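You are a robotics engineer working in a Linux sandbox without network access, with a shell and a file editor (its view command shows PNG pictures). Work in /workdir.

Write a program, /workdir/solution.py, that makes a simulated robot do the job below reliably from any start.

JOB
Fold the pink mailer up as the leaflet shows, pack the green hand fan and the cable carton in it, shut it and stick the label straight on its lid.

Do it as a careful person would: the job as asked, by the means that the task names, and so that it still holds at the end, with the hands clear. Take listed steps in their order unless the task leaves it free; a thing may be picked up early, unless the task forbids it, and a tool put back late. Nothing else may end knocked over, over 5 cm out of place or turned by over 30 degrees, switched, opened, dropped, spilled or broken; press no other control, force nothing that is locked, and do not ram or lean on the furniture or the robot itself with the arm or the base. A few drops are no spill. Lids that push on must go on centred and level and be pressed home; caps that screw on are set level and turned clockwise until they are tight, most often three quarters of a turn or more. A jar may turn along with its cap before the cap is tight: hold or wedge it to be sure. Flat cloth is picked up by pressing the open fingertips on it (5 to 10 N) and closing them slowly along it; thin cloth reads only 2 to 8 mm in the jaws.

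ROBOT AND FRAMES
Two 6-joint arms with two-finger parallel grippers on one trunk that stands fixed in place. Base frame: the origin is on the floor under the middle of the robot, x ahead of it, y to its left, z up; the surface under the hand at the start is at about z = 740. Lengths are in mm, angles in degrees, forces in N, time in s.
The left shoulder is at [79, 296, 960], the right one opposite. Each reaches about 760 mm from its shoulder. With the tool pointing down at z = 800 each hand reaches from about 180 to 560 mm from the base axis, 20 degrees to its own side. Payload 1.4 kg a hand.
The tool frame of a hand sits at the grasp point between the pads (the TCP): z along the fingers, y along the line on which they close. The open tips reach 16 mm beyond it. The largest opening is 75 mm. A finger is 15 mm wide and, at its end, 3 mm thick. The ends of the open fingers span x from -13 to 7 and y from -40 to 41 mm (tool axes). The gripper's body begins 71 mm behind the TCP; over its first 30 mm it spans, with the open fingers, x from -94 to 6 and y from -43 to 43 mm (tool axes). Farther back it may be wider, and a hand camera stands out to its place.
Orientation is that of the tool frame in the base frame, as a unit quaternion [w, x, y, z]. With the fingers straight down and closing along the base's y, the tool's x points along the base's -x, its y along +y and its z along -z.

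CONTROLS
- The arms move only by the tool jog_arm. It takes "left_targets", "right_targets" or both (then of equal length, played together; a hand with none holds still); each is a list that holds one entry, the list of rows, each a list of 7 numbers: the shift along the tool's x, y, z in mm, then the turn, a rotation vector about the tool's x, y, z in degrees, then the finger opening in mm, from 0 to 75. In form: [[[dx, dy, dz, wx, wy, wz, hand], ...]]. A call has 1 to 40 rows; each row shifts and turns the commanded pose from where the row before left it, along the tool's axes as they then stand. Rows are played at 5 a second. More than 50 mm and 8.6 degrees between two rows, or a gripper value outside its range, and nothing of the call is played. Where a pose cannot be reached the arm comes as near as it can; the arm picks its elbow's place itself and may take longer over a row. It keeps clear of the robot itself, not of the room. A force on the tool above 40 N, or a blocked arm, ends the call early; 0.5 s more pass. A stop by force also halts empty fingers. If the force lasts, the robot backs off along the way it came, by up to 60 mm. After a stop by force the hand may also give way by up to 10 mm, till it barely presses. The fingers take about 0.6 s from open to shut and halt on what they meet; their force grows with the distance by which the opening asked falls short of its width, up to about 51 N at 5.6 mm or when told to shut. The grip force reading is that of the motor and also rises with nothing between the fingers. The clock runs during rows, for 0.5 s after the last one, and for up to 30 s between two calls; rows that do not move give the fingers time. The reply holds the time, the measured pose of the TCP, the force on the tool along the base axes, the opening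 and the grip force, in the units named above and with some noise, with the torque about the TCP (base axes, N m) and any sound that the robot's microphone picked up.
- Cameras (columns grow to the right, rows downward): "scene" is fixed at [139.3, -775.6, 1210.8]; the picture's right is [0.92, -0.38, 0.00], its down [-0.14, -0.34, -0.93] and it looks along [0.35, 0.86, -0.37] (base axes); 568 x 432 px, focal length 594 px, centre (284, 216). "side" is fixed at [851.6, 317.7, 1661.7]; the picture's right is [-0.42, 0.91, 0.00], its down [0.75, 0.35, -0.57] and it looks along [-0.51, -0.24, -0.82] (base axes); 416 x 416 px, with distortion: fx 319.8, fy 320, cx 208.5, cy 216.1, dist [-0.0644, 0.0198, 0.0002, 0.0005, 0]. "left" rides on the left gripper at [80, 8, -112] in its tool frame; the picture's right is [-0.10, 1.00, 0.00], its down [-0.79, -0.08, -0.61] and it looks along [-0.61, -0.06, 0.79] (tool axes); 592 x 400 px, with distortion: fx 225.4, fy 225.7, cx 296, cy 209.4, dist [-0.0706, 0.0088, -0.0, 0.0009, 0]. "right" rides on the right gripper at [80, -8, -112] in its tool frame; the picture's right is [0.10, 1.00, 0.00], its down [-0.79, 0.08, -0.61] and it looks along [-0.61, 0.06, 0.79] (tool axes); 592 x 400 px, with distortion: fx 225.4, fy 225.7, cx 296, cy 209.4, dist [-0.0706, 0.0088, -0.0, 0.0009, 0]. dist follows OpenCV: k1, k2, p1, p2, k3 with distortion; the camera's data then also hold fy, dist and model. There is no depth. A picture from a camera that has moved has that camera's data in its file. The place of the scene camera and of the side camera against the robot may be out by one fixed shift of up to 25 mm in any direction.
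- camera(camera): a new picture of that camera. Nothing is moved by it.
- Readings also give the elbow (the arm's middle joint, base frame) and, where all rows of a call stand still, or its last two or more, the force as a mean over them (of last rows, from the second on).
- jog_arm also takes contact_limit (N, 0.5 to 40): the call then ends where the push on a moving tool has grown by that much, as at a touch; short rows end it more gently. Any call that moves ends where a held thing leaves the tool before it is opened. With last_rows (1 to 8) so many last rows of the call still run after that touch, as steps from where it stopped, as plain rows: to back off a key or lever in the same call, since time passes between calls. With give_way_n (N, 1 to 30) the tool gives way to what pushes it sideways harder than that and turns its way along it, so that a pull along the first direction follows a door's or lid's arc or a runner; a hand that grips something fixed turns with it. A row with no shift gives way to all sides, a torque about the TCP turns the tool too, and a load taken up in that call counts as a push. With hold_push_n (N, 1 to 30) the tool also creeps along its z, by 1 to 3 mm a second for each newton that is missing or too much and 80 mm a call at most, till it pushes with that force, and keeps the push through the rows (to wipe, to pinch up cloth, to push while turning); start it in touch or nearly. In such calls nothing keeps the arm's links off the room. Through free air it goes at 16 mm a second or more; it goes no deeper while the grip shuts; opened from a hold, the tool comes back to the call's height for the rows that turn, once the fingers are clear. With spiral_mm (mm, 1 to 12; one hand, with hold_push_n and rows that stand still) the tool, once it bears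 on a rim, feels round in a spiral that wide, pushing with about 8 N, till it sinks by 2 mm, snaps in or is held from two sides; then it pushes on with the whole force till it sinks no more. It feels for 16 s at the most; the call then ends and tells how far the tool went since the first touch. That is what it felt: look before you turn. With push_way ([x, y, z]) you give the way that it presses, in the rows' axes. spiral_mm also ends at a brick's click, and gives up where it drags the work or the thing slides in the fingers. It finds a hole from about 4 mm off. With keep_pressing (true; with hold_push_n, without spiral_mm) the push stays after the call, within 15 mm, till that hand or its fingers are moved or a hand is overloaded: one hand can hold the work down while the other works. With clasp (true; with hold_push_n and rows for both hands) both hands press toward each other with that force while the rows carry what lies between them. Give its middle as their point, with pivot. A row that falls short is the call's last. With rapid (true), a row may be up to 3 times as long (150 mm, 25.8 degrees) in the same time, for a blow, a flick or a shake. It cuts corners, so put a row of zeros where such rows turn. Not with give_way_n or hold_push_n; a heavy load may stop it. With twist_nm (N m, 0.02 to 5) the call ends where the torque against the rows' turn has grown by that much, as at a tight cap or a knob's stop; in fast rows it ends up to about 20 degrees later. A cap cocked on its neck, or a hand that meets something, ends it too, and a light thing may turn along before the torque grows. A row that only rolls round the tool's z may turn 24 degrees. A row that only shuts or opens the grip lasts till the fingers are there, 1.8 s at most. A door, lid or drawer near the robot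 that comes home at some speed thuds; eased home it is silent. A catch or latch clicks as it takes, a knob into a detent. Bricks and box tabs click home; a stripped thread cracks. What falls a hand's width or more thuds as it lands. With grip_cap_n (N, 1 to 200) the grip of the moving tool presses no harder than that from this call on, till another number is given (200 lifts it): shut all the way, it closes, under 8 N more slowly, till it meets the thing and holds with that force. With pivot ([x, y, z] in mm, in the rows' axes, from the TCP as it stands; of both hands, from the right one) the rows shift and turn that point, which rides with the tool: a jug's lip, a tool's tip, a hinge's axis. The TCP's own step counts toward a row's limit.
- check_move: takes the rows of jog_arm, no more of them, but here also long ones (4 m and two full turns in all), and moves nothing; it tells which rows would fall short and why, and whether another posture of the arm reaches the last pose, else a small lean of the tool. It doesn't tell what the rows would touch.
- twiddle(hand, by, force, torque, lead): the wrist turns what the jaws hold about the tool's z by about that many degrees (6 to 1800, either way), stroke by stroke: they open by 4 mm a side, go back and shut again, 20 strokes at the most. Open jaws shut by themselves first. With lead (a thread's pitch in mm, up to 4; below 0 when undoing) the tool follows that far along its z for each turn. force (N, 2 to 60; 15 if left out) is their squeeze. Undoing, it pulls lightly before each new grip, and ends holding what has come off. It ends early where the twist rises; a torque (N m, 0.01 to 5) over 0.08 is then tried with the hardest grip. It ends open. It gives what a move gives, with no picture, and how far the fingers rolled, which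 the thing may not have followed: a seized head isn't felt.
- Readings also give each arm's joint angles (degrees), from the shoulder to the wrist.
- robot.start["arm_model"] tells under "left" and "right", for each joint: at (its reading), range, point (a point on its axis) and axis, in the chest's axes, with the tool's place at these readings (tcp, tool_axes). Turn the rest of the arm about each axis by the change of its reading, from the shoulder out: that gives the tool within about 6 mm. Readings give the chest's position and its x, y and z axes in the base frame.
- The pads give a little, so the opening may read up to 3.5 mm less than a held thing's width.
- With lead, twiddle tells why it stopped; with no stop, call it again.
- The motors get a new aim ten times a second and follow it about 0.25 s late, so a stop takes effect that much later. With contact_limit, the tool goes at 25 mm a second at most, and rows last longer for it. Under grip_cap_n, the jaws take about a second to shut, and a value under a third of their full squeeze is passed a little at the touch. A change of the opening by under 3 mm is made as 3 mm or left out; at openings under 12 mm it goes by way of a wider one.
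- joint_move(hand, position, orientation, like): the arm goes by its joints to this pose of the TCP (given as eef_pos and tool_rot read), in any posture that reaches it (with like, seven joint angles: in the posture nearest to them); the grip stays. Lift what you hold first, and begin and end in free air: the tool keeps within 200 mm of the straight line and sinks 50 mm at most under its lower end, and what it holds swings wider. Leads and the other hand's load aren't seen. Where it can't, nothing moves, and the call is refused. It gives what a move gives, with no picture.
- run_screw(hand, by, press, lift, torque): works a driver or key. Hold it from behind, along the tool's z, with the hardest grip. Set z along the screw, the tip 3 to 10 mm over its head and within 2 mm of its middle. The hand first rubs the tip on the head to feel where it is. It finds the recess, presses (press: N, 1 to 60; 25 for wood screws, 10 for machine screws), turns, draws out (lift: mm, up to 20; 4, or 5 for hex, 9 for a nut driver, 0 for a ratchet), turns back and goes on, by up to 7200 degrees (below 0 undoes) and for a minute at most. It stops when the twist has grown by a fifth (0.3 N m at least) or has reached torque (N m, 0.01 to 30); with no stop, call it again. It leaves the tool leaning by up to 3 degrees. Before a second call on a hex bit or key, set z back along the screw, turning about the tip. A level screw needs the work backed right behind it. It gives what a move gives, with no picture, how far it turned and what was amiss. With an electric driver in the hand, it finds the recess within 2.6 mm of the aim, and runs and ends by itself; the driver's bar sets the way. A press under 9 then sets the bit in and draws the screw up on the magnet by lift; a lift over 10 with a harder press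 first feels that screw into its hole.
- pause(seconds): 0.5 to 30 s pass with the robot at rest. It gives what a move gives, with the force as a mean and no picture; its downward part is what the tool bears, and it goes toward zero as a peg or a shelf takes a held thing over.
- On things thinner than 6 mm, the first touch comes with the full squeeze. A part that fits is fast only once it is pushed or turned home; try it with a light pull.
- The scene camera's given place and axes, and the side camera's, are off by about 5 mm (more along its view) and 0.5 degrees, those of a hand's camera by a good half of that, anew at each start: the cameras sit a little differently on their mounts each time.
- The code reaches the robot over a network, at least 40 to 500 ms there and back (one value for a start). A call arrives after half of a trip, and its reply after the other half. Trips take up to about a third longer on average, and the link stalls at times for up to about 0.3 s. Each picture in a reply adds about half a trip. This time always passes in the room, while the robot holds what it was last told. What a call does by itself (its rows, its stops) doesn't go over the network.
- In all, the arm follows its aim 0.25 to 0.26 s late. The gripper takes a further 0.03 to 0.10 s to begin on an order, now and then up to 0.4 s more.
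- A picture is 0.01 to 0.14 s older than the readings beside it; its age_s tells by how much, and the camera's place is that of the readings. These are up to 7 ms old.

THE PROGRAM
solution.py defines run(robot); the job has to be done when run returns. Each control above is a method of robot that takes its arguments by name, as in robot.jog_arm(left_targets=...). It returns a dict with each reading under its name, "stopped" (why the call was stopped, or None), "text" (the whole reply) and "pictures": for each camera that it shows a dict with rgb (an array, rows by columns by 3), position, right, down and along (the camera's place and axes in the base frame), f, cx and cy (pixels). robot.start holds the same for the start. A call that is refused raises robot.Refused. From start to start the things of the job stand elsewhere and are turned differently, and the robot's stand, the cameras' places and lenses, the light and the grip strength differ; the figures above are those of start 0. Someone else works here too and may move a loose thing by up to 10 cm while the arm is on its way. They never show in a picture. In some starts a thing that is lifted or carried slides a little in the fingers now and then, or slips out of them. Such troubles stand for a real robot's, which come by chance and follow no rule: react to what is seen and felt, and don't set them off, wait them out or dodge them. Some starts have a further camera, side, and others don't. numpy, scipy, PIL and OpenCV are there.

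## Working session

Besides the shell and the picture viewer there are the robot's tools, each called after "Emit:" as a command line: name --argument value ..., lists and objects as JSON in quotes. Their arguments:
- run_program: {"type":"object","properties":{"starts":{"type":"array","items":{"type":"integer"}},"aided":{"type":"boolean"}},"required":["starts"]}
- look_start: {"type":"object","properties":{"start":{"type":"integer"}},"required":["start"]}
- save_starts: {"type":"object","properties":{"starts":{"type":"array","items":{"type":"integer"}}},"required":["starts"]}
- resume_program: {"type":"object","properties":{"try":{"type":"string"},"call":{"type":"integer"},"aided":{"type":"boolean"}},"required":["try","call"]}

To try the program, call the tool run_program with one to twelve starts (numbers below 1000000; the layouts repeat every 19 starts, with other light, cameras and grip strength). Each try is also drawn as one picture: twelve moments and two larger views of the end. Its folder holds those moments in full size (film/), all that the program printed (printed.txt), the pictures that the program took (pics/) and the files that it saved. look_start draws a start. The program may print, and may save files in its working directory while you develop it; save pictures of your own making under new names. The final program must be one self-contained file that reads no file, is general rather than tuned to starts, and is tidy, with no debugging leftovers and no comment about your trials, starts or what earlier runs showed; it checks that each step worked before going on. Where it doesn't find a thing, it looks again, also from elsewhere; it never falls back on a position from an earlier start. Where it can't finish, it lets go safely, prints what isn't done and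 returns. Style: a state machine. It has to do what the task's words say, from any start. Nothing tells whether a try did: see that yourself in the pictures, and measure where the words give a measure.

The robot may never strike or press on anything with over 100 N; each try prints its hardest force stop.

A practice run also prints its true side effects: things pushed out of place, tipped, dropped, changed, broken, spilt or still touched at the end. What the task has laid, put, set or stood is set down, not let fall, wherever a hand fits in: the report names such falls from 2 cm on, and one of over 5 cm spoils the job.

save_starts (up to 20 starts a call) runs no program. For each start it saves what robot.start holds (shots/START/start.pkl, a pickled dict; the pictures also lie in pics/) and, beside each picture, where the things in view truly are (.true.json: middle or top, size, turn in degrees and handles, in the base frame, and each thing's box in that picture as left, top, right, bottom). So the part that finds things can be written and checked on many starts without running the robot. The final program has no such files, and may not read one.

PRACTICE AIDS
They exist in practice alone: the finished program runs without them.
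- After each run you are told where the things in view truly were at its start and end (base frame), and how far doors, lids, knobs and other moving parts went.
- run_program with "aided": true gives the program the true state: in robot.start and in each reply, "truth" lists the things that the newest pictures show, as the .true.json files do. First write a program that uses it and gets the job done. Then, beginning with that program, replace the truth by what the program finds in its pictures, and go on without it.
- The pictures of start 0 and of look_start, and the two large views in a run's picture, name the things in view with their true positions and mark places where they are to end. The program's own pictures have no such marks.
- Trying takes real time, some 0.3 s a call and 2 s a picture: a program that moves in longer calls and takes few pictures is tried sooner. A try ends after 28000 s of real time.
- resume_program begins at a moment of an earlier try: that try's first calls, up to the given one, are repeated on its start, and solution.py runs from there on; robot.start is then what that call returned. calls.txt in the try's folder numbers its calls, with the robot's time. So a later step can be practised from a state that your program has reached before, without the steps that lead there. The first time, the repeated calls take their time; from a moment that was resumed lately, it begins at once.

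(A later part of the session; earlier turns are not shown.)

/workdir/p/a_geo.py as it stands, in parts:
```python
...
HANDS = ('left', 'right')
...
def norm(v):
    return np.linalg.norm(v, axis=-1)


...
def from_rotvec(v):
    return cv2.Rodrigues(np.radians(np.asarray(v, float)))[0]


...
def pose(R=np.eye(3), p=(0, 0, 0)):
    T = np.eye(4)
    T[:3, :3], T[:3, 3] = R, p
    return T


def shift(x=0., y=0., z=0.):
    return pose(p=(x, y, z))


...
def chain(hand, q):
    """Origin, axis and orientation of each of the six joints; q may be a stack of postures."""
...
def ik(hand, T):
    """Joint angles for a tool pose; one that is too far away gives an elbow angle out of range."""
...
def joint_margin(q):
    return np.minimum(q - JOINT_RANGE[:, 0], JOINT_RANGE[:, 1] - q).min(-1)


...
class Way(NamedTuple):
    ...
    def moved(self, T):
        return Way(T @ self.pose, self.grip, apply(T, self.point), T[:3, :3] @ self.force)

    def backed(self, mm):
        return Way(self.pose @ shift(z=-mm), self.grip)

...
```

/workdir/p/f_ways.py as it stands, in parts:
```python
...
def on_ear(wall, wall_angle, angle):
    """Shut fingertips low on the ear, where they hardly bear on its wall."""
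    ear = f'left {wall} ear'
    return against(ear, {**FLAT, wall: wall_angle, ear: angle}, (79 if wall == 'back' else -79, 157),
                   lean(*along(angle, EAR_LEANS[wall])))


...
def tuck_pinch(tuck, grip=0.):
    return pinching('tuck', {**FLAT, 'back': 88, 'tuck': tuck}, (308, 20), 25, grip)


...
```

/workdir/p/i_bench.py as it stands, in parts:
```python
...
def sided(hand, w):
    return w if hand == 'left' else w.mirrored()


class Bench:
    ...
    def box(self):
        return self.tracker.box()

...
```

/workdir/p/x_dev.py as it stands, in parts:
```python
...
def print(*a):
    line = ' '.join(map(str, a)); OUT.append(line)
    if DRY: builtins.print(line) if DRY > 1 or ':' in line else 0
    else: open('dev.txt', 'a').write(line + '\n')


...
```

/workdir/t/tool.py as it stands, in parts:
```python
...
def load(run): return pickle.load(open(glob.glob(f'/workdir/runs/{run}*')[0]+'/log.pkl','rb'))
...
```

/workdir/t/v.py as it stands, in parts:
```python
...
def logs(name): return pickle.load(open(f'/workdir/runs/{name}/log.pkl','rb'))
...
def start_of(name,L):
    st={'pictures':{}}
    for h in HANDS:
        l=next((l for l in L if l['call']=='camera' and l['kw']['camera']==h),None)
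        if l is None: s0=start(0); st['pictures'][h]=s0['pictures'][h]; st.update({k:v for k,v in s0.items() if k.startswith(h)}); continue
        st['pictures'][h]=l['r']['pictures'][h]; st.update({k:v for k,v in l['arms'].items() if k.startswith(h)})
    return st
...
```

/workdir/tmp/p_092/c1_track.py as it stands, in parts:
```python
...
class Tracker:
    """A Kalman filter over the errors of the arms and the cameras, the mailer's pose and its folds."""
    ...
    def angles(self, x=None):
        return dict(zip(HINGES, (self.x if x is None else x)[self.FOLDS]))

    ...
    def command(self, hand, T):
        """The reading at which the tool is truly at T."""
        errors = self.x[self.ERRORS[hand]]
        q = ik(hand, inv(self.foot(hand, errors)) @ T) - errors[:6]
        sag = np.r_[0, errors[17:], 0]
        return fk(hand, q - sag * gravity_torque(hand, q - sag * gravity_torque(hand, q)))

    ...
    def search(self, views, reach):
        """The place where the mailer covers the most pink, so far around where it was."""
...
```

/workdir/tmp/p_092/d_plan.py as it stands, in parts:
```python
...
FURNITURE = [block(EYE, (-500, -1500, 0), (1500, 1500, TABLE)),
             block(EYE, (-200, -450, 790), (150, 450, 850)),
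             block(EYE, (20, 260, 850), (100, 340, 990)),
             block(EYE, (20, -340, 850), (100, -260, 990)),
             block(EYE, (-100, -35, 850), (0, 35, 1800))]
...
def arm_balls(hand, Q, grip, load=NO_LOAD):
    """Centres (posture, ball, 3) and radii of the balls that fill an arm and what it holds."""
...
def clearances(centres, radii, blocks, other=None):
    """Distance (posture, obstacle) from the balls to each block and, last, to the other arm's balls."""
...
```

```bash
cd /workdir/t; cat > o25.py <<'E'
"joint margins of ways at the logged calibration and box"
from v import *
def at(name,n):
    L=logs(name); t=Tracker(start_of(name,L)); t.x=[l for l in L if l['n']<=n][-1]['x']; return t
def marg(t,hand,ways,tag):
    print(tag,hand,t.x[Tracker.BOX].round(),'joint offsets',t.x[Tracker.ERRORS[hand]][:6].round(1))
    for k,w in ways:
        T=sided(hand,w).moved(t.box()).pose; q=ik(hand,t.command(hand,T)); q0=ik(hand,T)
        if joint_margin(q)<6: print('   ',k,q.round(),'true',q0.round(),round(joint_margin(q),1))
for name,n,hand in (('097_start57',186,'right'),('097_start57',155,'right'),('097_start66',216,'left'),('097_start74',233,'left')):
    t=at(name,n); up=t.angles()['back']; st=t.angles()[hand+' back ear']-12
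    marg(t,hand,[('app',on_ear('back',up,st).moved(shift(0,25,15)))]+[(round(a),on_ear('back',up,a)) for a in np.linspace(st,165,15)],name+f' up{up:.0f} st{st:.0f}')
t=at('097_start65',310)
marg(t,'left',[('app',tuck_pinch(0,40).moved(shift(y=100)))]+[(a,tuck_pinch(a)) for a in range(0,81,20)]+[('back',tuck_pinch(40,36).backed(50))],'65')
E
python3 o25.py; python3 tr.py 097:57 148 162 Rfe,Rbe,back,front;  python3 tr.py 097:60 150 164 Rfe,Rbe,back,front; python3 tr.py 097:68 148 161 Rfe,Rbe,back,front
```

```text
097_start57 up81 st-26 right [374.  71.  -1.] joint offsets [-0.4 -1.1  1.2 -5.7 -1.7  1.5]
    app [14. 80. 28. 86. 64. 17.] true [14. 70. 47. 71. 63. 19.] 2.4
    -26 [17. 87. 16. 88. 63. 20.] true [16. 74. 43. 70. 63. 22.] -5.6
097_start57 up83 st-27 right [373.  72.  -1.] joint offsets [-0.3 -1.2  1.1 -5.6 -1.7  1.5]
    app [14. 79. 31. 84. 63. 17.] true [14. 70. 48. 70. 63. 19.] 3.8
    -27 [17. 84. 23. 85. 63. 20.] true [17. 73. 44. 69. 63. 22.] 0.6
097_start66 up87 st-27 left [377.  68.  -1.] joint offsets [-0.7 -0.3  0.  -3.4 -1.7  3.5]
    app [-0. 82. 25. 94. 68. -4.] true [-1. 74. 40. 83. 67. -0.] -5.8
    -27 [ 2. 81. 30. 88. 67. -1.] true [ 2. 74. 42. 78. 66.  3.] -0.4
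    -13 [ 2. 75. 42. 83. 67. -1.] true [ 1. 70. 51. 75. 66.  2.] 5.4
097_start74 up86 st-27 left [383. 100.  -3.] joint offsets [-0.3 -0.3 -0.2 -0.3 -1.4  1.6]
    app [-4. 74. 27. 98. 69. -6.] true [ -4.  87.   8. 103.  68.  -5.] -9.7
    -27 [-1. 85. 21. 92. 68. -3.] true [-2. 82. 26. 88. 67. -2.] -3.7
    -13 [-2. 77. 38. 84. 68. -4.] true [-3. 75. 40. 82. 67. -3.] 4.4
65 left [380.  16.  -1.] joint offsets [-0.  -0.9  0.6 -1.5 -0.8 -1.7]
    app [ 18.  37.  53.  85.  66. -69.] true [ 19.  34.  58.  82.  66. -71.] 2.7
    0 [ 30.  51.  28.  91.  67. -57.] true [ 31.  46.  38.  85.  67. -58.] -2.9
148 do       Rfe=78 Rbe=-15 back=84? front=78? | r tip[ -37 -165   58] aim[ -41 -166   59] w0.0 F[ 0  0 -1] box372,71,-2
152 goto     Rfe=78? Rbe=-15 back=84? front=78? | r tip[  86 -176   19] aim[  95 -171   30] w0.0 F[ 9  1 -3] box372,71,-2
157 do       Rfe=81 Rbe=-15 back=82 front=80 | r tip[ 47 -68  23] aim[ 45 -66  21] w0.0 F[-1 -3  0] box372,72,-1
158 do       Rfe=78 Rbe=-15 back=82? front=80? | r tip[  12 -171   84] aim[   9 -173   87] w0.0 F[ 2  0 -2] box372,72,-1
150 do       Rfe=78 Rbe=-13 back=82? front=78? | r tip[ -39 -165   59] aim[ -41 -166   59] w0.0 F[ 0  1 -1] box372,87,0
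154 goto     Rfe=78? Rbe=-13 back=82? front=78? | r tip[  86 -176   15] aim[  95 -172   29] w0.0 F[ 7  2 -2] box372,87,0
159 do       Rfe=80 Rbe=1 back=82 front=78 | r tip[ 45 -67  23] aim[ 46 -66  21] w0.0 F[-1 -1  2] box371,87,-1
160 do       Rfe=78 Rbe=1 back=82? front=78? | r tip[  12 -172   88] aim[  10 -173   88] w0.0 F[ 3  2 -1] box371,87,-1
151 goto     Rfe=76? Rbe=-15 back=84? front=78? | r tip[  91 -171   23] aim[  96 -171   30] w0.0 F[ 9  0 -2] box365,12,-1
156 do       Rfe=77 Rbe=2 back=83 front=78? | r tip[ 47 -66  24] aim[ 45 -66  21] w0.0 F[-2 -2  2] box362,12,-2
157 do       Rfe=76 Rbe=2 back=83? front=78? | r tip[  11 -172   87] aim[  10 -173   87] w0.0 F[0 0 0] box362,12,-2
```

```bash
cd /workdir/t; sed -n 1,40p ../runs/097_start58/dev.txt | cut -c1-190; python3 tr.py 097:58 43 70 Lwin,front,back; python3 tr.py 097:58 93 101 Lwin,front,back
```

```text
#0 == survey t=0 box[367. -78.  -2.] err[-367.   78.    2.]
match fan [504. 376. 288.] 1.52
match carton [364. 300.   0.] 1.56
match label [ 456. -352.  -10.] 1.4
edge 184.0 [array([320.,  10.]), array([320.,  10.]), array([371., 120.])]
#24 == clear_table t=29 box[367. -78.  -2.] err[ 1.2  1.4 -0.4]
park carton [250. 440.] 90 36.6832
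sight carton 0.89 [3. 0.]
held carton 0.81 [0.5 1. ] 1
  put carton[-141.  511.    9.] yaw92 tilt0 [244.0, 438.0, 749.0]
sight carton 0.94 [0.5 1. ]
park fan [530. 480.] 60 29.5488
sight fan 0.85 [6. 0.]
held fan 0.39 [1. 1.] 1
  put fan[134. 556.  21.] yaw-27 tilt4 [520.0, 473.0, 761.0]
sight fan 0.89 [1.5 0. ]
#42 == lift_wing t=78 box[367. -78.  -2.] err[ 1.2  1.4 -0.4]
ease [[15, 4], [15, -10], [15, 15], [13, 15], [15, -6]]
  NOTE 52 ["left hand out of reach, approached as far as the arm can: row 1 (row 1: the arm would meet the robot's body; short by 3.0 mm and 0.0 degrees)"]
lift_wing: the move was stopped: out of reach
  at 52 ['state', 'lift_wing', 'bring', 'drag', 'follow', 'play'] w 0.0 0.0
#56 trouble box[318.  10.   0.] err[2. 0. 0.]
  find 1151 1150 [-1.3  3.9 -0. ]
#64 recovered box[314.  22.  -1.] err[ 3.5 -3.6 -0.2]
#64 == lift_wing t=108 box[314.  22.  -1.] err[ 3.5 -3.6 -0.2]
  NOTE 68 ['stopped in row 9 (left hand): the force on the tool passed its limit at 40 N (the readings are from after the stop); the commanded pose is now the measured one']
lift_wing: the move was stopped: stopped in row 9 (left hand): the force on the tool passed its limit at 40 N (the readings are from after the stop); the commanded pose is now the measured o
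  at 68 ['state', 'lift_wing', 'lift_edge', 'approach', 'goto', 'travel', 'play'] w 49.8 0.0
#72 trouble box[315.  22.  -1.] err[ 3.1 -2.1 -0.3]
  find 1135 1134 [ 0.5 -0.3  0. ]
#80 recovered box[315.  22.  -1.] err[ 3.4 -3.3 -0.2]
#80 == lift_wing t=129 box[315.  22.  -1.] err[ 3.4 -3.3 -0.2]
#93 check Lwin=13/13 box[315.  22.  -1.] err[ 4.9 -4.  -0.2]
#93 == raise_front_wall t=152 Lwin=13/13 box[315.  22.  -1.] err[ 4.9 -4.  -0.2]
  NOTE 100 ['stopped in row 8 (left hand): the force on the tool passed its limit at 40 N (the readings are from after the stop); the commanded pose is now the measured one']
raise_front_wall: the move was stopped: stopped in row 8 (left hand): the force on the tool passed its limit at 40 N (the readings are from after the stop); the commanded pose is now the mea
  at 100 ['state', 'raise_front_wall', 'swing_lid', 'do', 'follow', 'play'] w 39.9 0.0
#104 trouble Lwin=13/13 box[315.  22.  -1.] err[ 5.6 -3.7 -0.2]
  find 1107 1107 [-0.7 -0.  -0. ]
#112 recovered Lwin=13/13? box[315.  22.  -1.] err[ 4.1 -3.8 -0.2]
43 drag     Lwin=0? front=0? back=-0 | l tip[-39 285  26] aim[-38 283  29] w0.0 F[ 3  0 -1] box367,-78,-2
45 drag     Lwin=0? front=0? back=-0? | r tip[ -29 -289   29] aim[ -31 -288   29] w0.0 F[0 0 1] box367,-78,-2
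47 drag     Lwin=0? front=0? back=-0? | l tip[-37 271   1] aim[-35 256   1] w0.0 F[-3  3  2] | r tip[ -33 -274    1] aim[ -37 -261    1] w0.0 F[ 0 -2  2] box367,-78,-2
48 drag     Lwin=0? front=0? back=-0? | l tip[-79 345   2] aim[-104  343    0] w0.0 F[5 0 1] | r tip[ -60 -203    0] aim[ -77 -180    2] w0.0 F[ 1 -8  6] box337,-5,-1
49 drag     Lwin=0? front=0? back=-0? | l tip[-31 274   2] aim[-62 270   0] w0.0 F[3 2 4] | r tip[ -31 -272    0] aim[ -45 -254    2] w0.0 F[ 1 -7  4] box322,10,0
50 drag     Lwin=0? front=0? back=-0? | l tip[-32 274   2] aim[-67 266   0] w0.0 F[5 4 3] | r tip[ -33 -273    0] aim[ -46 -257    2] w0.0 F[ 0 -2  0] box320,10,-1
51 drag     Lwin=0? front=0? back=-0? | l tip[-33 273   2] aim[-71 263   0] w0.0 F[4 4 3] | r tip[ -34 -273    0] aim[ -43 -261    2] w0.0 F[-1 -2  1] box320,10,-1
52 drag     Lwin=0? front=0? back=-0? | l tip[-36 273   2] aim[-74 261   0] w0.0 F[4 3 3] | r tip[ -34 -274    0] aim[ -40 -263    2] w0.0 F[-1 -1  1] box318,10,0
57 recover  Lwin=0? front=0? back=-0? | l tip[-70 272  77] aim[-41 276  81] w0.0 F[ 0  0 -2] box314,18,0
58 recover  Lwin=0? front=0? back=-0? | r tip[ -41 -264   79] aim[ -36 -271   81] w0.0 F[0 0 0] box314,22,-1
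59 goto     Lwin=0? front=0? back=-0? | l tip[-21 196 113] aim[  0 200 120] w0.0 F[-1  1  1] box314,22,-1
60 goto     Lwin=0? front=0 back=-0? | r tip[  -4 -198  125] aim[   0 -200  120] w0.0 F[-1 -1  0] box314,22,-1
65 goto     Lwin=0? front=0? back=-0 | r tip[187 -75  35] aim[195 -85  28] w0.0 F[-5 -4  1] box314,22,-1
67 do       Lwin=0? front=0? back=-0 | r tip[179 -72   2] aim[142 -94 -63] w0.0 F[ 3 -4 19] box314,22,-1
68 goto     Lwin=0 front=0? back=-0 | l tip[173 147  11] aim[208 154  32] w49.8 F[1 1 0] box315,22,-1
94 let_go   Lwin=13 front=0? back=-0 | r tip[185 -82  23] aim[189 -80  32] w0.0 F[1 0 0] box315,22,-1
95 goto     Lwin=13 front=0 back=-0 | r tip[-89 -41  26] aim[-85 -40  28] w0.0 F[ 0 -2  0] box315,22,-1
97 do       Lwin=13 front=0 back=-0 | r tip[-90 -40   2] aim[-93 -48 -19] w0.0 F[ 1  2 13] box315,22,-1
98 goto     Lwin=13 front=0 back=-0 | l tip[204 170  37] aim[205 172  39] w39.9 F[2 0 0] box315,22,-1
100 do       Lwin=13 front=0 back=-0 | l tip[208 141  19] aim[205 114  34] w39.9 F[-3  0  1] box315,22,-1
```

```bash
cd /workdir/t; python3 tr.py 097:62 360 412 lid,tuck,back,Lwin,Rwin,front; grep -A14 -m1 "== shut_lid" ../runs/097_start62/dev.txt | cut -c1-200; python3 tr.py 097:73 270 281 Rwin,lid,back;  python3 tr.py 097:74 339 350 Rwin,lid,back
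```

```text
360 steer    lid=12 tuck=116 back=91? Lwin=93 Rwin=92 front=90 | l tip[ 14   9 170] aim[  4  14 157] w43.6 F[ 1 -1  4] box385,6,-2
361 steer    lid=20 tuck=118 back=91? Lwin=93 Rwin=92 front=90 | l tip[  2   9 160] aim[-11  15 144] w43.4 F[ 1 -1  5] box385,6,-2
362 steer    lid=32 tuck=120 back=91? Lwin=93 Rwin=92 front=90 | l tip[-11  10 145] aim[-24  15 128] w41.4 F[1 0 5] box385,6,-2
363 steer    lid=46 tuck=116 back=91? Lwin=93 Rwin=92 front=90 | l tip[-23  10 128] aim[-31  16 115] w42.4 F[ 0 -1  4] box385,6,-2
364 steer    lid=52 tuck=116 back=91? Lwin=93 Rwin=92 front=90 | l tip[-27  11 119] aim[-33  15 106] w42.4 F[0 0 5] box385,6,-2
365 steer    lid=56 tuck=116 back=91? Lwin=93 Rwin=92 front=90 | l tip[-29  11 111] aim[-32  15  98] w43.2 F[-2  1  5] box385,6,-2
366 steer    lid=63 tuck=117 back=91? Lwin=92 Rwin=92 front=90 | l tip[-30  10 101] aim[-32  13  89] w45.4 F[ 1 -2  4] box385,6,-2
367 steer    lid=63 tuck=117 back=91? Lwin=92 Rwin=92 front=90 | l tip[-29  10 101] aim[-32  13  89] w45.2 F[-1  1  3] box385,6,-2
368 do       lid=60 tuck=106 back=91? Lwin=92 Rwin=92 front=89 | l tip[-45   8  99] aim[-67  18  86] w74.8 F[ 2 -1  1] box385,6,-2
369 do       lid=88 tuck=92 back=91? Lwin=92 Rwin=92 front=89 | l tip[-61  10  63] aim[-96  35  29] w75.0 F[ 1 -1 11] box385,6,-2
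370 do       lid=88 tuck=92 back=91? Lwin=92 Rwin=92 front=89 | l tip[-64  11 121] aim[-65  10 124] w74.6 F[ 1 -1 -1] box385,6,-2
378 recover  lid=88 tuck=92 back=91 Lwin=92 Rwin=92 front=89 | l tip[-78  16 194] aim[-78  17 197] w74.6 F[ 1 -1  0] box385,6,-2
379 let_go   lid=88 tuck=92 back=91 Lwin=92 Rwin=92 front=89 | r tip[ -10 -107  106] aim[  -9 -108  107] w0.0 F[-2 -1 -2] box385,6,-2
380 goto     lid=88 tuck=92 back=91 Lwin=92 Rwin=92 front=89 | l tip[  1 199 120] aim[  0 200 120] w0.0 F[-2  1  0] box385,6,-2
381 goto     lid=88 tuck=92 back=91 Lwin=92 Rwin=92 front=89 | r tip[   0 -199  122] aim[   0 -200  120] w0.0 F[-1 -2  0] box385,6,-2
390 goto     lid=88 tuck=92 back=91 Lwin=92 Rwin=92 front=89 | r tip[  -9 -110  105] aim[ -10 -108  104] w0.0 F[1 0 1] box385,6,-2
392 do       lid=88 tuck=92 back=91 Lwin=92 Rwin=92 front=89 | r tip[ -10 -111   76] aim[ -33 -141   26] w0.0 F[ 1 -2 18] box385,6,-2
393 goto     lid=88 tuck=92 back=91 Lwin=92 Rwin=92 front=89 | l tip[ 82   8 268] aim[ 82  10 270] w74.5 F[ 0 -1  1] box385,6,-2
394 do       lid=88 tuck=92 back=91 Lwin=92 Rwin=92 front=89 | l tip[ 17  12 163] aim[ 15  14 164] w42.5 F[0 0 0] box385,6,-2
395 steer    lid=88 tuck=92 back=91 Lwin=92 Rwin=92 front=89 | l tip[ 17  12 163] aim[ 15  14 164] w42.5 F[1 0 0] box385,6,-2
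396 steer    lid=88 tuck=92 back=91 Lwin=92 Rwin=92 front=89 | l tip[  7  10 162] aim[  7  12 164] w42.5 F[ 5 -4  1] box385,6,-2
397 steer    lid=88 tuck=92 back=91 Lwin=92 Rwin=92 front=89 | l tip[ -2  10 154] aim[ -2  12 156] w42.5 F[ 1 -2  0] box385,6,-2
398 steer    lid=88 tuck=92 back=91 Lwin=92 Rwin=92 front=89 | l tip[-12  10 143] aim[-12  12 145] w42.5 F[ 2 -2  0] box385,6,-2
399 steer    lid=88 tuck=92 back=91 Lwin=92 Rwin=92 front=89 | l tip[-18  10 131] aim[-19  12 133] w42.5 F[ 2 -2  0] box385,6,-2
400 steer    lid=88 tuck=92 back=91 Lwin=92 Rwin=92 front=89 | l tip[-25  10 121] aim[-24  11 122] w42.5 F[ 2 -2 -1] box385,6,-2
401 steer    lid=88 tuck=92 back=91 Lwin=92 Rwin=92 front=89 | l tip[-25   8 115] aim[-25  11 112] w45.5 F[0 0 2] box385,6,-2
402 steer    lid=88 tuck=92 back=91 Lwin=92 Rwin=92 front=89 | l tip[-28  10 103] aim[-27  12 101] w45.5 F[1 0 1] box385,6,-2
403 steer    lid=88 tuck=92 back=91 Lwin=92 Rwin=92 front=89 | l tip[-29  10 101] aim[-29  12  99] w45.5 F[0 0 0] box385,6,-2
404 do       lid=88 tuck=92 back=91 Lwin=92 Rwin=92 front=89 | l tip[-67  17  86] aim[-67  18  86] w75.0 F[-1  0  0] box385,6,-2
405 do       lid=88 tuck=91 back=91 Lwin=92 Rwin=92 front=89 | l tip[-72  17  63] aim[-95  35  30] w75.0 F[-2  1 14] box385,6,-2
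406 do       lid=88 tuck=91 back=90 Lwin=92 Rwin=92 front=89 | l tip[-65  10 121] aim[-65  10 124] w75.0 F[ 1 -2 -2] box385,6,-2
#356 == shut_lid t=863 tuck=40/39 Lwin=93/93 Rwin=92/92 box[385.   5.  -2.] err[-4.3 -2.   0.2]
#373 check lid=81/88 tuck=96/92 box[385.   6.  -2.] err[-6.3 -1.6  0.5]
shut_lid: the lid fold stands at 81 degrees
  at 373 ['state', 'shut_lid', 'check', 'check', 'views', 'view'] w 74.6 0.0
#377 trouble lid=81/88 tuck=96/92 Lwin=93/92 Rwin=92/92 box[385.   6.  -2.] err[-6.3 -1.6  0.5]
  find 748 751 [-0.1  0.2 -0.1]
  weak 389 sc240/249 si199/302 ri178/209 le165/203
#389 check lid=86/88 box[385.   6.  -2.] err[-6.8 -0.   0.4]
#389 recovered lid=86/88 tuck=94/92 Lwin=94/92 Rwin=92/92 box[385.   6.  -2.] err[-6.8 -0.   0.4]
#389 == shut_lid t=915 lid=86/88 tuck=94/92 Lwin=94/92 Rwin=92/92 box[385.   6.  -2.] err[-6.8 -0.   0.4]
#409 check lid=85/88 tuck=89/91 box[385.   6.  -2.] err[-5.  -0.3  0.3]
shut_lid: the lid fold stands at 85 degrees
  at 409 ['state', 'shut_lid', 'check', 'check', 'views', 'view'] w 75.0 0.0
#413 trouble lid=85/88 tuck=89/91 Lwin=94/92 Rwin=92/92 box[385.   6.  -2.] err[-5.  -0.3  0.3]
  find 750 753 [ 0.   0.1 -0.1]
271 do       Rwin=0 lid=-1? back=89? | l tip[-61  73  46] aim[-67  89  24] w2.4 F[-3  2 16] box376,33,0
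272 goto     Rwin=0 lid=-1 back=89 | r tip[  95 -177  151] aim[  94 -179  149] w0.0 F[-2  0  0] box376,33,0
274 do       Rwin=90 lid=0 back=89? | r tip[ 89 -82 156] aim[ 71 -51 153] w0.0 F[ 0 -7  2] box388,46,6
275 do       Rwin=46 lid=0? back=91 | r tip[  17 -160  173] aim[  17 -161  175] w0.0 F[ 0  1 -2] box377,40,0
276 let_go   Rwin=46 lid=2 back=91? | l tip[-68  76 108] aim[-64  77 111] w30.3 F[ 2 -1 -2] box377,40,0
340 do       Rwin=0 lid=-1? back=89? | l tip[-59  71  46] aim[-61  81  28] w2.6 F[-2  1 17] box382,91,-1
341 goto     Rwin=0 lid=-1 back=89 | r tip[  96 -181  151] aim[  94 -178  149] w0.0 F[-1  0  0] box382,91,-1
343 do       Rwin=90 lid=-0 back=89? | r tip[ 85 -86 146] aim[ 71 -52 153] w0.0 F[-2 -7  2] box394,102,5
344 do       Rwin=46 lid=2 back=91 | r tip[  17 -163  171] aim[  17 -161  175] w0.0 F[ 0  0 -2] box387,98,1
345 let_go   Rwin=46 lid=2 back=91? | l tip[-61  69 109] aim[-61  71 111] w30.3 F[ 0  0 -1] box387,98,1
```

```bash
cd /workdir/t; python3 tr.py 097:73 281 325 Rwin,Lwin,lid,back | cut -c1-150; grep -h -A3 "== fold_wings" ../runs/09[0-6]_start*/dev.txt | grep -E "check|fold_wings:" | cut -c1-120 | head -30; sed -n 1,74p ../p/b_mailer.py | grep -n -i -E "wing|tuck|'lid'|inner|top" | cut -c1-220
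```

```text
285 recover  Rwin=46 Lwin=-3 lid=2 back=91? | l tip[-68  82 185] aim[-64  81 187] w44.4 F[-3  2 -2] box377,40,0
286 recover  Rwin=46 Lwin=-3 lid=2 back=91 | r tip[  12 -192  240] aim[  11 -193  242] w0.0 F[ 0  0 -1] box377,40,0
287 goto     Rwin=46 Lwin=-3 lid=2 back=91? | l tip[ -1 200 123] aim[  0 200 120] w0.0 F[-1  0  0] box377,40,0
288 goto     Rwin=46 Lwin=-3 lid=2 back=91? | r tip[   0 -199  124] aim[   0 -200  120] w0.0 F[-1  0  0] box377,40,0
297 goto     Rwin=46 Lwin=-3 lid=2 back=91 | l tip[ -1 199 122] aim[  0 200 120] w0.0 F[0 0 0] box377,40,0
298 goto     Rwin=46 Lwin=-3 lid=2 back=91 | r tip[   2 -200  124] aim[   0 -200  120] w0.0 F[-1 -1  0] box377,40,0
299 goto     Rwin=46 Lwin=-3 lid=2 back=91 | l tip[-63  73 108] aim[-60  72 108] w34.0 F[-1  0  0] box377,40,0
301 do       Rwin=46 Lwin=-3 lid=2 back=91 | l tip[-60  74  46] aim[-66  88  24] w2.4 F[-2  0 14] box377,40,0
302 goto     Rwin=46 Lwin=-3 lid=2 back=91 | r tip[  47 -177  154] aim[  46 -178  151] w0.0 F[0 0 0] box377,40,0
304 do       Rwin=172 Lwin=-3? lid=-6 back=87 | r tip[ 65 -51 150] aim[ 71 -51 154] w0.0 F[-2 -1  0] box377,40,0
305 do       Rwin=92 Lwin=-3 lid=-6? back=89 | r tip[  17 -161  173] aim[  17 -161  175] w0.0 F[-1  0 -2] box377,40,0
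306 let_go   Rwin=92 Lwin=-3 lid=-2 back=89? | l tip[-63  74 108] aim[-60  74 110] w30.3 F[0 0 0] box377,40,0
311 goto     Rwin=92 Lwin=-3 lid=-2? back=89? | r tip[   0 -200  124] aim[   0 -200  120] w0.0 F[-1  0 -1] box377,40,0
312 goto     Rwin=92 Lwin=-3 lid=-2? back=89? | l tip[ -3 200 122] aim[  0 200 120] w0.0 F[-2  0  0] box377,40,0
313 goto     Rwin=92 Lwin=-3 lid=-2? back=89? | r tip[-60 -73 111] aim[-60 -72 108] w34.0 F[-1  0  0] box377,40,0
315 do       Rwin=92 Lwin=-3 lid=-2? back=89? | r tip[-57 -73  49] aim[-62 -92  17] w2.7 F[-2 -2 15] box378,40,0
316 goto     Rwin=92 Lwin=-3 lid=-1 back=89 | l tip[ 95 179 151] aim[ 97 177 149] w0.0 F[-1  1  0] box378,40,0
318 do       Rwin=92 Lwin=172 lid=-5 back=87 | l tip[ 61  52 147] aim[ 71  51 153] w0.0 F[-2  1  1] box378,40,0
319 do       Rwin=92 Lwin=92 lid=-5? back=89 | l tip[ 15 161 173] aim[ 17 161 175] w0.0 F[4 0 0] box378,40,0
320 let_go   Rwin=92 Lwin=92 lid=-1 back=89? | r tip[-59 -71 113] aim[-58 -71 114] w29.6 F[-3 -1 -2] box378,40,0
325 goto     Rwin=92 Lwin=92 lid=-1? back=89? | l tip[ -1 201 121] aim[  0 200 120] w0.0 F[1 0 0] box378,40,0
#284 check Rwin=90/91 lid=-0/-5 box[380.  67.   0.] err[-11.5  -0.4  -0.6]
#304 check Rwin=97/47 lid=6/2 box[371.  16.  -1.] err[-2.7 -3.9  0.6]
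#328 check Rwin=92/93 lid=-1/-6 box[372.  16.  -1.] err[-2.7 -3.3  0.3]
#341 check Lwin=91/92 lid=-1/-5 box[373.  16.   0.] err[-2.7 -5.6 -0.5]
30:    add('lid', 'back', (136.5, 0), (0, -1), both([(136.5, 102), (256.5, 102)]), (0, 1, 2, 3))
31:    add('tuck', 'lid', (256.5, 0), (0, -1),
34:    wing = [(139, 102), (139.5, 112), (143, 122), (154.6, 139.3), (174.3, 156.7), (191, 168),
37:    top = [(-59.3, 188.3), (-59.3, 195.3), (59.3, 195.3), (59.3, 188.3)]
38:    inner = [(-59.2, 195.3), (-56.4, 267), (-44, 267), (-42, 270), (-22, 270), (-20, 267),
44:                ('wing', 'lid', wing, (7,)),
46:                ('top', f'{hand} outer', top, (1, 3)),
47:                ('inner', f'{hand} top', inner, (11,))):
56:HALF_ROLLED = {'outer': 50, 'top': 40, 'inner': 64}
57:ROLLED = {'outer': 90, 'top': 89, 'inner': 91, 'front ear': 90, 'back ear': 90}
```

```bash
cd /workdir/t; cat > o26.py <<'E'
"model clearances of commanded poses: guard events and the least that passed"
from v import *
import glob,re,collections
def rowsof(l,prev,h):
    T=prev[h]; out=[]
    for r in l['kw'].get(h+'_targets',[[]])[0]:
        T=T@pose(from_rotvec(r[3:6]),r[:3]); out.append((T,r[6]))
    return out
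res=collections.defaultdict(list)
for d in sorted(glob.glob('/workdir/runs/09[27]_start*')):
    name=d.split('/')[-1]; L=logs(name); prev=None; grip=dict(left=75,right=75)
    for l in L:
        if l['call']=='jog_arm' and prev:
            R={h:rowsof(l,prev,h) for h in HANDS}; n=max(map(len,R.values()))
            m=re.search(r'(\w+) hand out of reach.*?row (\d+): ([^;]*); short by ([\d.]+)',l['r']['text'])
            if m: n=int(m[2])
            B={}
            for h in HANDS:
                rr=R[h][:n] or [(prev[h],grip[h])]*n; B[h]=[arm_balls(h,ik(h,T),g) for T,g in rr]; grip[h]=rr[-1][1]
            body=np.array([[clearances(*b,FURNITURE[1:]).min() for b in B[h]] for h in HANDS]); arm=np.array([clearances(*a,[],b)[0,0] for a,b in zip(B['left'],B['right'])])
            tag=l['stack'][1] if len(l['stack'])>1 else ''
            if m: print(name,l['n'],tag,m[1],m[3],m[4],'body',body[:,-2:].round().tolist(),'arm',arm[-2:].round()); break
            if l['r']['stopped'] and 'held' not in l['r']['stopped']: break
            res['body',tag].append((body.min().round(),name[-2:],l['n'])); res['arm',tag].append((arm.min().round(),name[-2:],l['n']))
        prev=l['aim']
for k,v in sorted(res.items()):
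    v=sorted(v)[:4]
    if v[0][0]<(45 if k[0]=='body' else 70): print(k,[(int(a),b,c) for a,b,c in v])
E
python3 o26.py
```

```text
092_start12 347 stick_label right the arm would meet the other arm 4.0 body [[188.0, 188.0], [50.0, 49.0]] arm [40. 42.]
097_start58 52 lift_wing left the arm would meet the robot's body 3.0 body [[8.0], [83.0]] arm [407.]
097_start60 278 roll_left_side left the arm would meet the robot's body 8.0 body [[13.0, 7.0], [36.0, 36.0]] arm [71. 72.]
097_start68 266 roll_left_side left the arm would meet the robot's body 11.0 body [[10.0, 4.0], [31.0, 31.0]] arm [87. 91.]
097_start71 43 lift_wing left the arm would meet the robot's body 4.0 body [[53.0, 16.0], [208.0, 208.0]] arm [389. 401.]
097_start73 372 free_label right the arm would meet the other arm 5.0 body [[223.0, 223.0], [68.0, 66.0]] arm [51. 52.]
097_start74 441 free_label right the arm would meet the other arm 4.0 body [[242.0, 242.0], [61.0, 60.0]] arm [63. 63.]
('arm', 'crease_front_wall') [(13, '15', 165), (13, '15', 167), (14, 't7', 141), (15, 't7', 139)]
('arm', 'fold_left_ears') [(22, '15', 240), (25, '62', 263), (27, '73', 212), (28, '12', 218)]
('arm', 'fold_right_ears') [(25, '73', 141), (25, '73', 142), (28, 't0', 144), (29, '68', 140)]
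('arm', 'fold_wings') [(6, '12', 293), (10, '15', 337), (10, '65', 298), (14, '73', 274)]
('arm', 'free_label') [(29, '62', 500), (38, '62', 499), (42, '73', 371), (52, '74', 440)]
('arm', 'lay_label') [(68, '62', 497), (72, '62', 495), (72, '74', 438), (74, '73', 369)]
('arm', 'lift_wing') [(58, '60', 63), (58, 't3', 70), (60, '60', 62), (60, 't3', 69)]
('arm', 'pack') [(16, '15', 266), (20, '12', 246), (46, '12', 247), (51, '62', 288)]
('arm', 'peel_label') [(60, '12', 328), (63, '15', 372), (67, '73', 354), (69, '62', 482)]
('arm', 'press_label') [(20, '15', 397), (42, '62', 502), (79, '62', 510), (80, '62', 507)]
('arm', 'raise_back_wall') [(50, '60', 91), (50, '60', 92), (50, 't3', 98), (50, 't3', 99)]
('arm', 'raise_front_wall') [(60, 't0', 73), (62, '57', 70), (63, '68', 69), (65, '60', 69)]
('arm', 'right_walls') [(12, '15', 192), (12, '62', 208), (13, '73', 161), (13, 't7', 166)]
('arm', 'roll_left_side') [(19, '12', 243), (26, '15', 265), (27, '15', 263), (28, '12', 245)]
('arm', 'stick_label') [(25, '12', 346), (27, '15', 395), (29, '12', 338), (30, '15', 394)]
('arm', 'survey') [(69, '12', 17), (69, '15', 17), (69, '57', 17), (69, '58', 17)]
('body', 'clear_table') [(25, '70', 41), (25, '73', 32), (27, '57', 31), (27, '57', 32)]
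('body', 'crease_back_wall') [(37, '61', 104), (37, '61', 105), (37, '61', 110), (37, '61', 111)]
('body', 'crease_front_wall') [(20, 't6', 216), (22, 't0', 136), (25, '68', 132), (26, 't0', 134)]
('body', 'flatten_wing') [(27, '12', 201), (27, '12', 202), (27, '12', 203), (27, '12', 205)]
('body', 'fold_left_ears') [(23, '12', 211), (23, '60', 247), (26, '66', 231), (26, '66', 246)]
('body', 'fold_right_ears') [(25, 't3', 153), (25, 't7', 152), (26, '15', 178), (28, '60', 149)]
('body', 'lift_wing') [(9, '58', 51), (10, '58', 50), (13, '58', 49), (26, '70', 47)]
('body', 'pack') [(22, '73', 258), (25, '12', 252), (29, '73', 256), (32, '73', 259)]
('body', 'raise_back_wall') [(39, '66', 94), (42, 't6', 142), (44, '65', 94), (46, '15', 103)]
('body', 'raise_front_wall') [(11, '66', 81), (11, '66', 82), (11, '66', 84), (11, '66', 85)]
('body', 'recover') [(26, '66', 236), (26, '66', 251), (27, '66', 221), (27, '66', 266)]
('body', 'roll_left_side') [(16, '73', 233), (16, '73', 234), (16, '73', 235), (20, '62', 284)]
('body', 'roll_right_side') [(12, '61', 299), (12, '61', 300), (12, '61', 301), (12, '61', 302)]
('body', 'shut_lid') [(40, '12', 323), (44, '12', 324), (44, '15', 367), (47, '15', 368)]
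```

```bash
cd /workdir/t; sed -n 1,30p ../p/h_label.py; cat > o27.py <<'E'
from v import *
import glob,re
exec(open('o26.py').read().split('res=')[0].split('\n',2)[2])
names=['f%d'%i for i in range(32)]+['palm']*16+['body%d'%i for i in range(4)]+['strut']*5+['cam']*2+['fore%d'%i for i in range(5)]+['wr%d'%i for i in range(5)]
def near(Tl,Tr,gl,gr):
    (a,ra),(b,rb)=arm_balls('left',ik('left',Tl),gl),arm_balls('right',ik('right',Tr),gr); D=norm(a[0][:,None]-b[0][None])-ra[:,None]-rb
    best={}
    for i,j in zip(*np.unravel_index(np.argsort(D,None)[:400],D.shape)):
        best.setdefault((re.sub(r'^f\d+','fing',names[i]),re.sub(r'^f\d+','fing',names[j])),round(D[i,j]))
    el=[chain(h,ik(h,T))[2][0].round() for h,T in zip(HANDS,(Tl,Tr))]
    return list(best.items())[:4],el
for name,n,row in (('092_start12',347,0),('097_start73',372,0),('097_start73',384,0),('097_start74',441,0),('097_start62',500,-1),('092_start12',293,-1),('097_start62',208,-1),('092_start15',165,-1)):
    L=logs(name); i=next(i for i,l in enumerate(L) if l['n']==n); l=L[i]; prev=L[i-1]['aim']; R={h:rowsof(l,prev,h) for h in HANDS}
    m=re.search(r'row (\d+): ',l['r']['text']); k=int(m[1])-1 if m else None
    P=lambda k:{h:R[h][k] if R[h] else (prev[h],L[i-1]['arms'][h+'_width']) for h in HANDS}
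    if k is None: k=int(np.argmin([near(P(k)['left'][0],P(k)['right'][0],P(k)['left'][1],P(k)['right'][1])[0][0][1] for k in range(max(map(len,R.values())))]))
    p=P(k); print(name,n,'REFUSED' if m else 'ok',k,near(p['left'][0],p['right'][0],p['left'][1],p['right'][1]))
E
python3 o27.py; ls ../runs/013_start2 ../runs/009_start2
```

```text
# ---------------------------------------------------------------- the label, in a frame at its middle with x away from its free end

LABEL = 50.
LABEL_OUTLINE = oblong(-LABEL, LABEL, LABEL)
LABEL_BEND = LABEL / 3
ON_LID = shift(3, 0, 78)
FEEDER = ((-28, -62, -75), (95, 62, 1))


def label_pinch(tilt, swivel, grip=0., corner=1):
    """The right hand's pads about a corner of the label's free end, which they bend up by tilt as they shut."""
    bent = [-LABEL_BEND - 19 * cosd(tilt), 19 * sind(tilt)]
    x, z = np.array(bent) + np.subtract([-39, -10], bent) * grip / 32
    R = rot('y', tilt) @ rot('z', swivel) @ rot('y', -90) @ lean(0, 0, 270)
    return way((x, 30 if corner > 0 else -39, z), R, grip, pad(grip, 1))


def peeled(label, roll, lift):
    """The label's frame, rolled up about the inner side of its pinched corner, and lifted."""
    return label @ shift(0, LABEL_BEND, lift) @ pose(rot('x', roll)) @ shift(y=-LABEL_BEND)


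def on_label(X, Y, force=0.):
    return way((X, Y, 79), lean(65, 20, 90), force=(0, 0, -force))


def find_label(tracker, views):
    """Pose of the label on its feeder, roughly, or None."""
    votes = tracker.from_above(views, lambda v: v.evidence('label'), 75)
092_start12 347 REFUSED 10 ([(('cam', 'fing'), 42), (('cam', 'palm'), 45), (('strut', 'fing'), 73), (('cam', 'body0'), 76)], [array([ 257.,  212., 1137.]), array([ 117.,  -52., 1081.])])
097_start73 372 REFUSED 18 ([(('palm', 'fing'), 52), (('fing', 'fing'), 72), (('body0', 'fing'), 88), (('fore0', 'fore3'), 94)], [array([ 237.,  180., 1140.]), array([ 117.,  -77., 1120.])])
097_start73 384 REFUSED 4 ([(('palm', 'fing'), 61), (('fing', 'fing'), 75), (('fore0', 'fore3'), 98), (('palm', 'palm'), 100)], [array([ 232.,  184., 1146.]), array([ 120.,  -74., 1116.])])
097_start74 441 REFUSED 16 ([(('palm', 'fing'), 63), (('fing', 'fing'), 79), (('body0', 'fing'), 101), (('palm', 'palm'), 110)], [array([ 246.,  210., 1147.]), array([ 114.,  -79., 1123.])])
097_start62 500 ok 0 ([(('palm', 'fing'), 29), (('fing', 'fing'), 34), (('palm', 'palm'), 61), (('body0', 'fing'), 73)], [array([ 247.,  161., 1116.]), array([ 131., -117., 1157.])])
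092_start12 293 ok 32 ([(('cam', 'wr1'), 6), (('cam', 'wr0'), 11), (('cam', 'wr4'), 18), (('strut', 'wr1'), 26)], [array([  92.,  289., 1224.]), array([ 168., -173., 1179.])])
097_start62 208 ok 11 ([(('fore3', 'wr1'), 12), (('fore4', 'wr1'), 14), (('wr2', 'wr1'), 18), (('fore2', 'wr1'), 31)], [array([ 232.,  277., 1175.]), array([ 161., -109., 1137.])])
092_start15 165 ok 1 ([(('wr1', 'wr3'), 13), (('wr1', 'fore4'), 28), (('wr0', 'wr3'), 40), (('wr1', 'wr2'), 41)], [array([ 185.,  118., 1132.]), array([ 245., -264., 1163.])])
../runs/009_start2:
calls.txt
film
film.png
log.pkl
pics
printed.txt
solution.py

../runs/013_start2:
calls.txt
film
film.png
log.pkl
pics
printed.txt
probe.pkl
solution.py
```

```bash
cd /workdir/t; sed -n 290,314p ../runs/013_start2/solution.py | cut -c1-260; cat > o28.py <<'E'
from v import *
import re
exec(open('o27.py').read().split('for name,n,row')[0].split('\n',2)[2])
out,x=pickle.load(open('/workdir/runs/013_start2/probe.pkl','rb'))
A=[o for o in out if o['kind']=='arm']; print(len(A))
for o in A[:3]: print(o['text'][:400])
for name,n in (('092_start12',347),('097_start73',372),('097_start74',441),('097_start62',500)):
    L=logs(name); l=next(l for l in L if l['n']==n); print(name,l['r']['left_joint angles'],l['r']['right_joint angles'],l['r']['left_eef_pos'],l['r']['right_eef_pos'],l['r']['right_elbow'])
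E
python3 o28.py
```

```text
                paths[h]=s.arc(h,s.P(h,p,R),75)
                paths[h]+=paths[h][-1:]
            s.play(paths,quiet=True)
            for h in H: print(s.look(h,'cal'),end='')
        print()
def run(robot):
    import re
    b=Bot(robot,('005_start2',9)); rng=np.random.default_rng(0); out=[]
    try:
        b.go(right=[(T4(DOWN,[400,-300,950]),0)],left=[(T4(DOWN,[400,300,950]),0)],quiet=True)
        def rows(h,Ts,g):
            T=b.T[h]; o=[]
            for U in Ts: D=inv(T)@U; o.append([*map(float,D[:3,3]),*map(float,rv(D[:3,:3])),g]); T=U
            return [o]
        def rnd(h): return rot('x',-SIDE[h]*rng.uniform(-10,60))@rot('y',-rng.uniform(-15,35))@rot('z',rng.uniform(-120,120))@DOWN
        ok=lambda h,A,B:all(margin(ik(h,lerpT(A,B,t)))>2 for t in np.linspace(0,1,8))
        while len(out)<90:
            R=rnd('right'); y,z=rng.uniform(-350,0),rng.uniform(745,900); A,B=T4(R,[430,y,z]),T4(R,[130,y,z]); g=float(rng.choice([0,75]))
            if not ok('right',b.T['right'],A) or not ok('right',A,lerpT(A,B,.8)): continue
            out.append(dict(kind='plate',A=A,B=B,g=g,text=robot.check_move(right_targets=rows('right',[A,B],g))['text']))
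        while len(out)<240:
            R=rnd('right'); x,z=rng.uniform(330,480),rng.uniform(760,850); A,B=T4(R,[x,-220,z]),T4(R,[x,120,z]); Lf=T4(rnd('left'),[400,100,760]); g=float(rng.choice([0,75]))
            if not ok('right',b.T['right'],A) or not ok('right',A,lerpT(A,B,.9)) or not ok('left',b.T['left'],Lf): continue
            out.append(dict(kind='arm',A=A,B=B,L=Lf,g=g,text=robot.check_move(right_targets=rows('right',[A,B],g),left_targets=rows('left',[Lf,Lf],0))['text']))
        pickle.dump((out,b.E.x),open('probe.pkl','wb'))
150
right hand would fall short: row 2 (row 2: the arm would meet the other arm; short by 70.0 mm and 0.0 degrees; no clear posture reaches the last pose from here; it does with the tool turned by [15.0, 2.0, 0.0] degrees about the base axes)
every row is in reach
every row is in reach
092_start12 [23.7, 45.9, 0.0, 77.2, 51.5, 66.2, 1.2] [76.5, 62.2, 0.0, 59.4, 55.5, 149.8, -5.0] [422.0, 67.0, 831.1] [308.3, 111.3, 849.6] [118.9, -54.0, 1083.0]
097_start73 [34.2, 44.3, 0.0, 75.3, 56.3, 72.2, -55.9] [75.2, 53.9, 0.0, 71.8, 56.2, 148.5, -7.4] [414.8, 39.6, 835.3] [306.6, 67.7, 866.9] [119.1, -73.9, 1116.0]
097_start74 [25.9, 42.8, 0.0, 78.0, 59.1, 70.8, -64.4] [75.6, 52.4, 0.0, 75.3, 33.2, 144.2, -21.3] [432.3, 100.3, 835.7] [317.1, 122.2, 856.0] [117.1, -78.0, 1121.0]
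097_start62 [36.9, 51.7, 0.0, 62.0, 62.1, 71.5, -53.8] [74.6, 35.6, 0.0, 101.0, 25.0, 146.3, -25.0] [422.3, 4.1, 835.7] [308.1, 41.9, 882.4] [105.8, -133.0, 1175.0]
```

```bash
cd /workdir/t; cat > o28.py <<'E'
from v import *
import re
exec(open('o27.py').read().split('for name,n,row')[0].split('\n',2)[2])
out,x=pickle.load(open('/workdir/runs/013_start2/probe.pkl','rb'))
R=[]
for o in [o for o in out if o['kind']=='arm']:
    m=re.match(r'right hand would fall short: row 2 \(row 2: the arm would meet the other arm; short by ([\d.]+) mm and ([\d.]+)',o['text'])
    if m and 'left hand' not in o['text']:
        T=shift(y=-float(m[1]))@o['B']; p,el=near(o['L'],T,0,o['g']); R.append((p[0][1],p[:2],m[1],m[2]))
R.sort(key=lambda r:r[0]); print(len(R))
for r in R[::3]+R[-3:]: print(r)
E
python3 o28.py
```

```text
76
(-37, [(('body0', 'fing'), -37), (('body0', 'palm'), -31)], '36.0', '0.0')
(-33, [(('cam', 'body0'), -33), (('strut', 'body0'), -18)], '44.0', '0.0')
(-31, [(('body0', 'fing'), -31), (('palm', 'palm'), -25)], '77.0', '0.0')
(-27, [(('body0', 'fing'), -27), (('body0', 'palm'), -21)], '25.0', '0.0')
(-27, [(('palm', 'palm'), -27), (('fing', 'palm'), -22)], '80.0', '0.0')
(-26, [(('cam', 'body0'), -26), (('cam', 'palm'), -17)], '45.0', '0.0')
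(-24, [(('palm', 'palm'), -24), (('fing', 'palm'), -9)], '19.0', '0.0')
(-23, [(('palm', 'palm'), -23), (('palm', 'fing'), -15)], '121.0', '0.0')
(-21, [(('palm', 'palm'), -21), (('fing', 'palm'), -20)], '6.0', '0.0')
(-20, [(('cam', 'palm'), -20), (('strut', 'palm'), -15)], '38.0', '0.0')
(-20, [(('palm', 'fing'), -20), (('wr1', 'wr1'), -14)], '90.0', '0.0')
(-19, [(('palm', 'fing'), -19), (('wr1', 'fing'), -12)], '89.0', '0.0')
(-19, [(('palm', 'fing'), -19), (('fing', 'fing'), -15)], '7.0', '0.0')
(-18, [(('palm', 'fing'), -18), (('wr1', 'body1'), -10)], '126.0', '0.0')
(-17, [(('palm', 'fing'), -17), (('strut', 'fing'), -6)], '52.0', '0.0')
(-16, [(('palm', 'fing'), -16), (('fing', 'fing'), -12)], '70.0', '0.0')
(-16, [(('palm', 'palm'), -16), (('wr2', 'wr1'), -1)], '83.0', '0.0')
(-14, [(('wr0', 'wr1'), -14), (('palm', 'palm'), -10)], '145.0', '0.0')
(-13, [(('strut', 'body0'), -13), (('cam', 'body0'), -10)], '16.0', '0.0')
(-12, [(('palm', 'fing'), -12), (('body2', 'fing'), -3)], '29.0', '0.0')
(-9, [(('wr2', 'wr1'), -9), (('wr4', 'wr1'), 10)], '136.0', '0.0')
(-6, [(('wr2', 'wr1'), -6), (('wr0', 'palm'), 9)], '189.0', '0.0')
(-3, [(('palm', 'fing'), -3), (('body3', 'fing'), 7)], '47.0', '0.0')
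(-3, [(('wr2', 'wr1'), -3), (('wr2', 'wr0'), 20)], '140.0', '0.0')
(-1, [(('wr1', 'wr1'), -1), (('palm', 'fing'), 10)], '162.0', '0.0')
(-1, [(('wr0', 'palm'), -1), (('body2', 'fing'), 0)], '109.0', '0.0')
(-1, [(('wr2', 'wr1'), -1), (('wr2', 'wr0'), 19)], '166.0', '0.0')
(-1, [(('wr2', 'wr1'), -1), (('wr4', 'wr1'), 4)], '125.0', '0.0')
(-1, [(('wr0', 'palm'), -1), (('body2', 'fing'), 0)], '109.0', '0.0')
```

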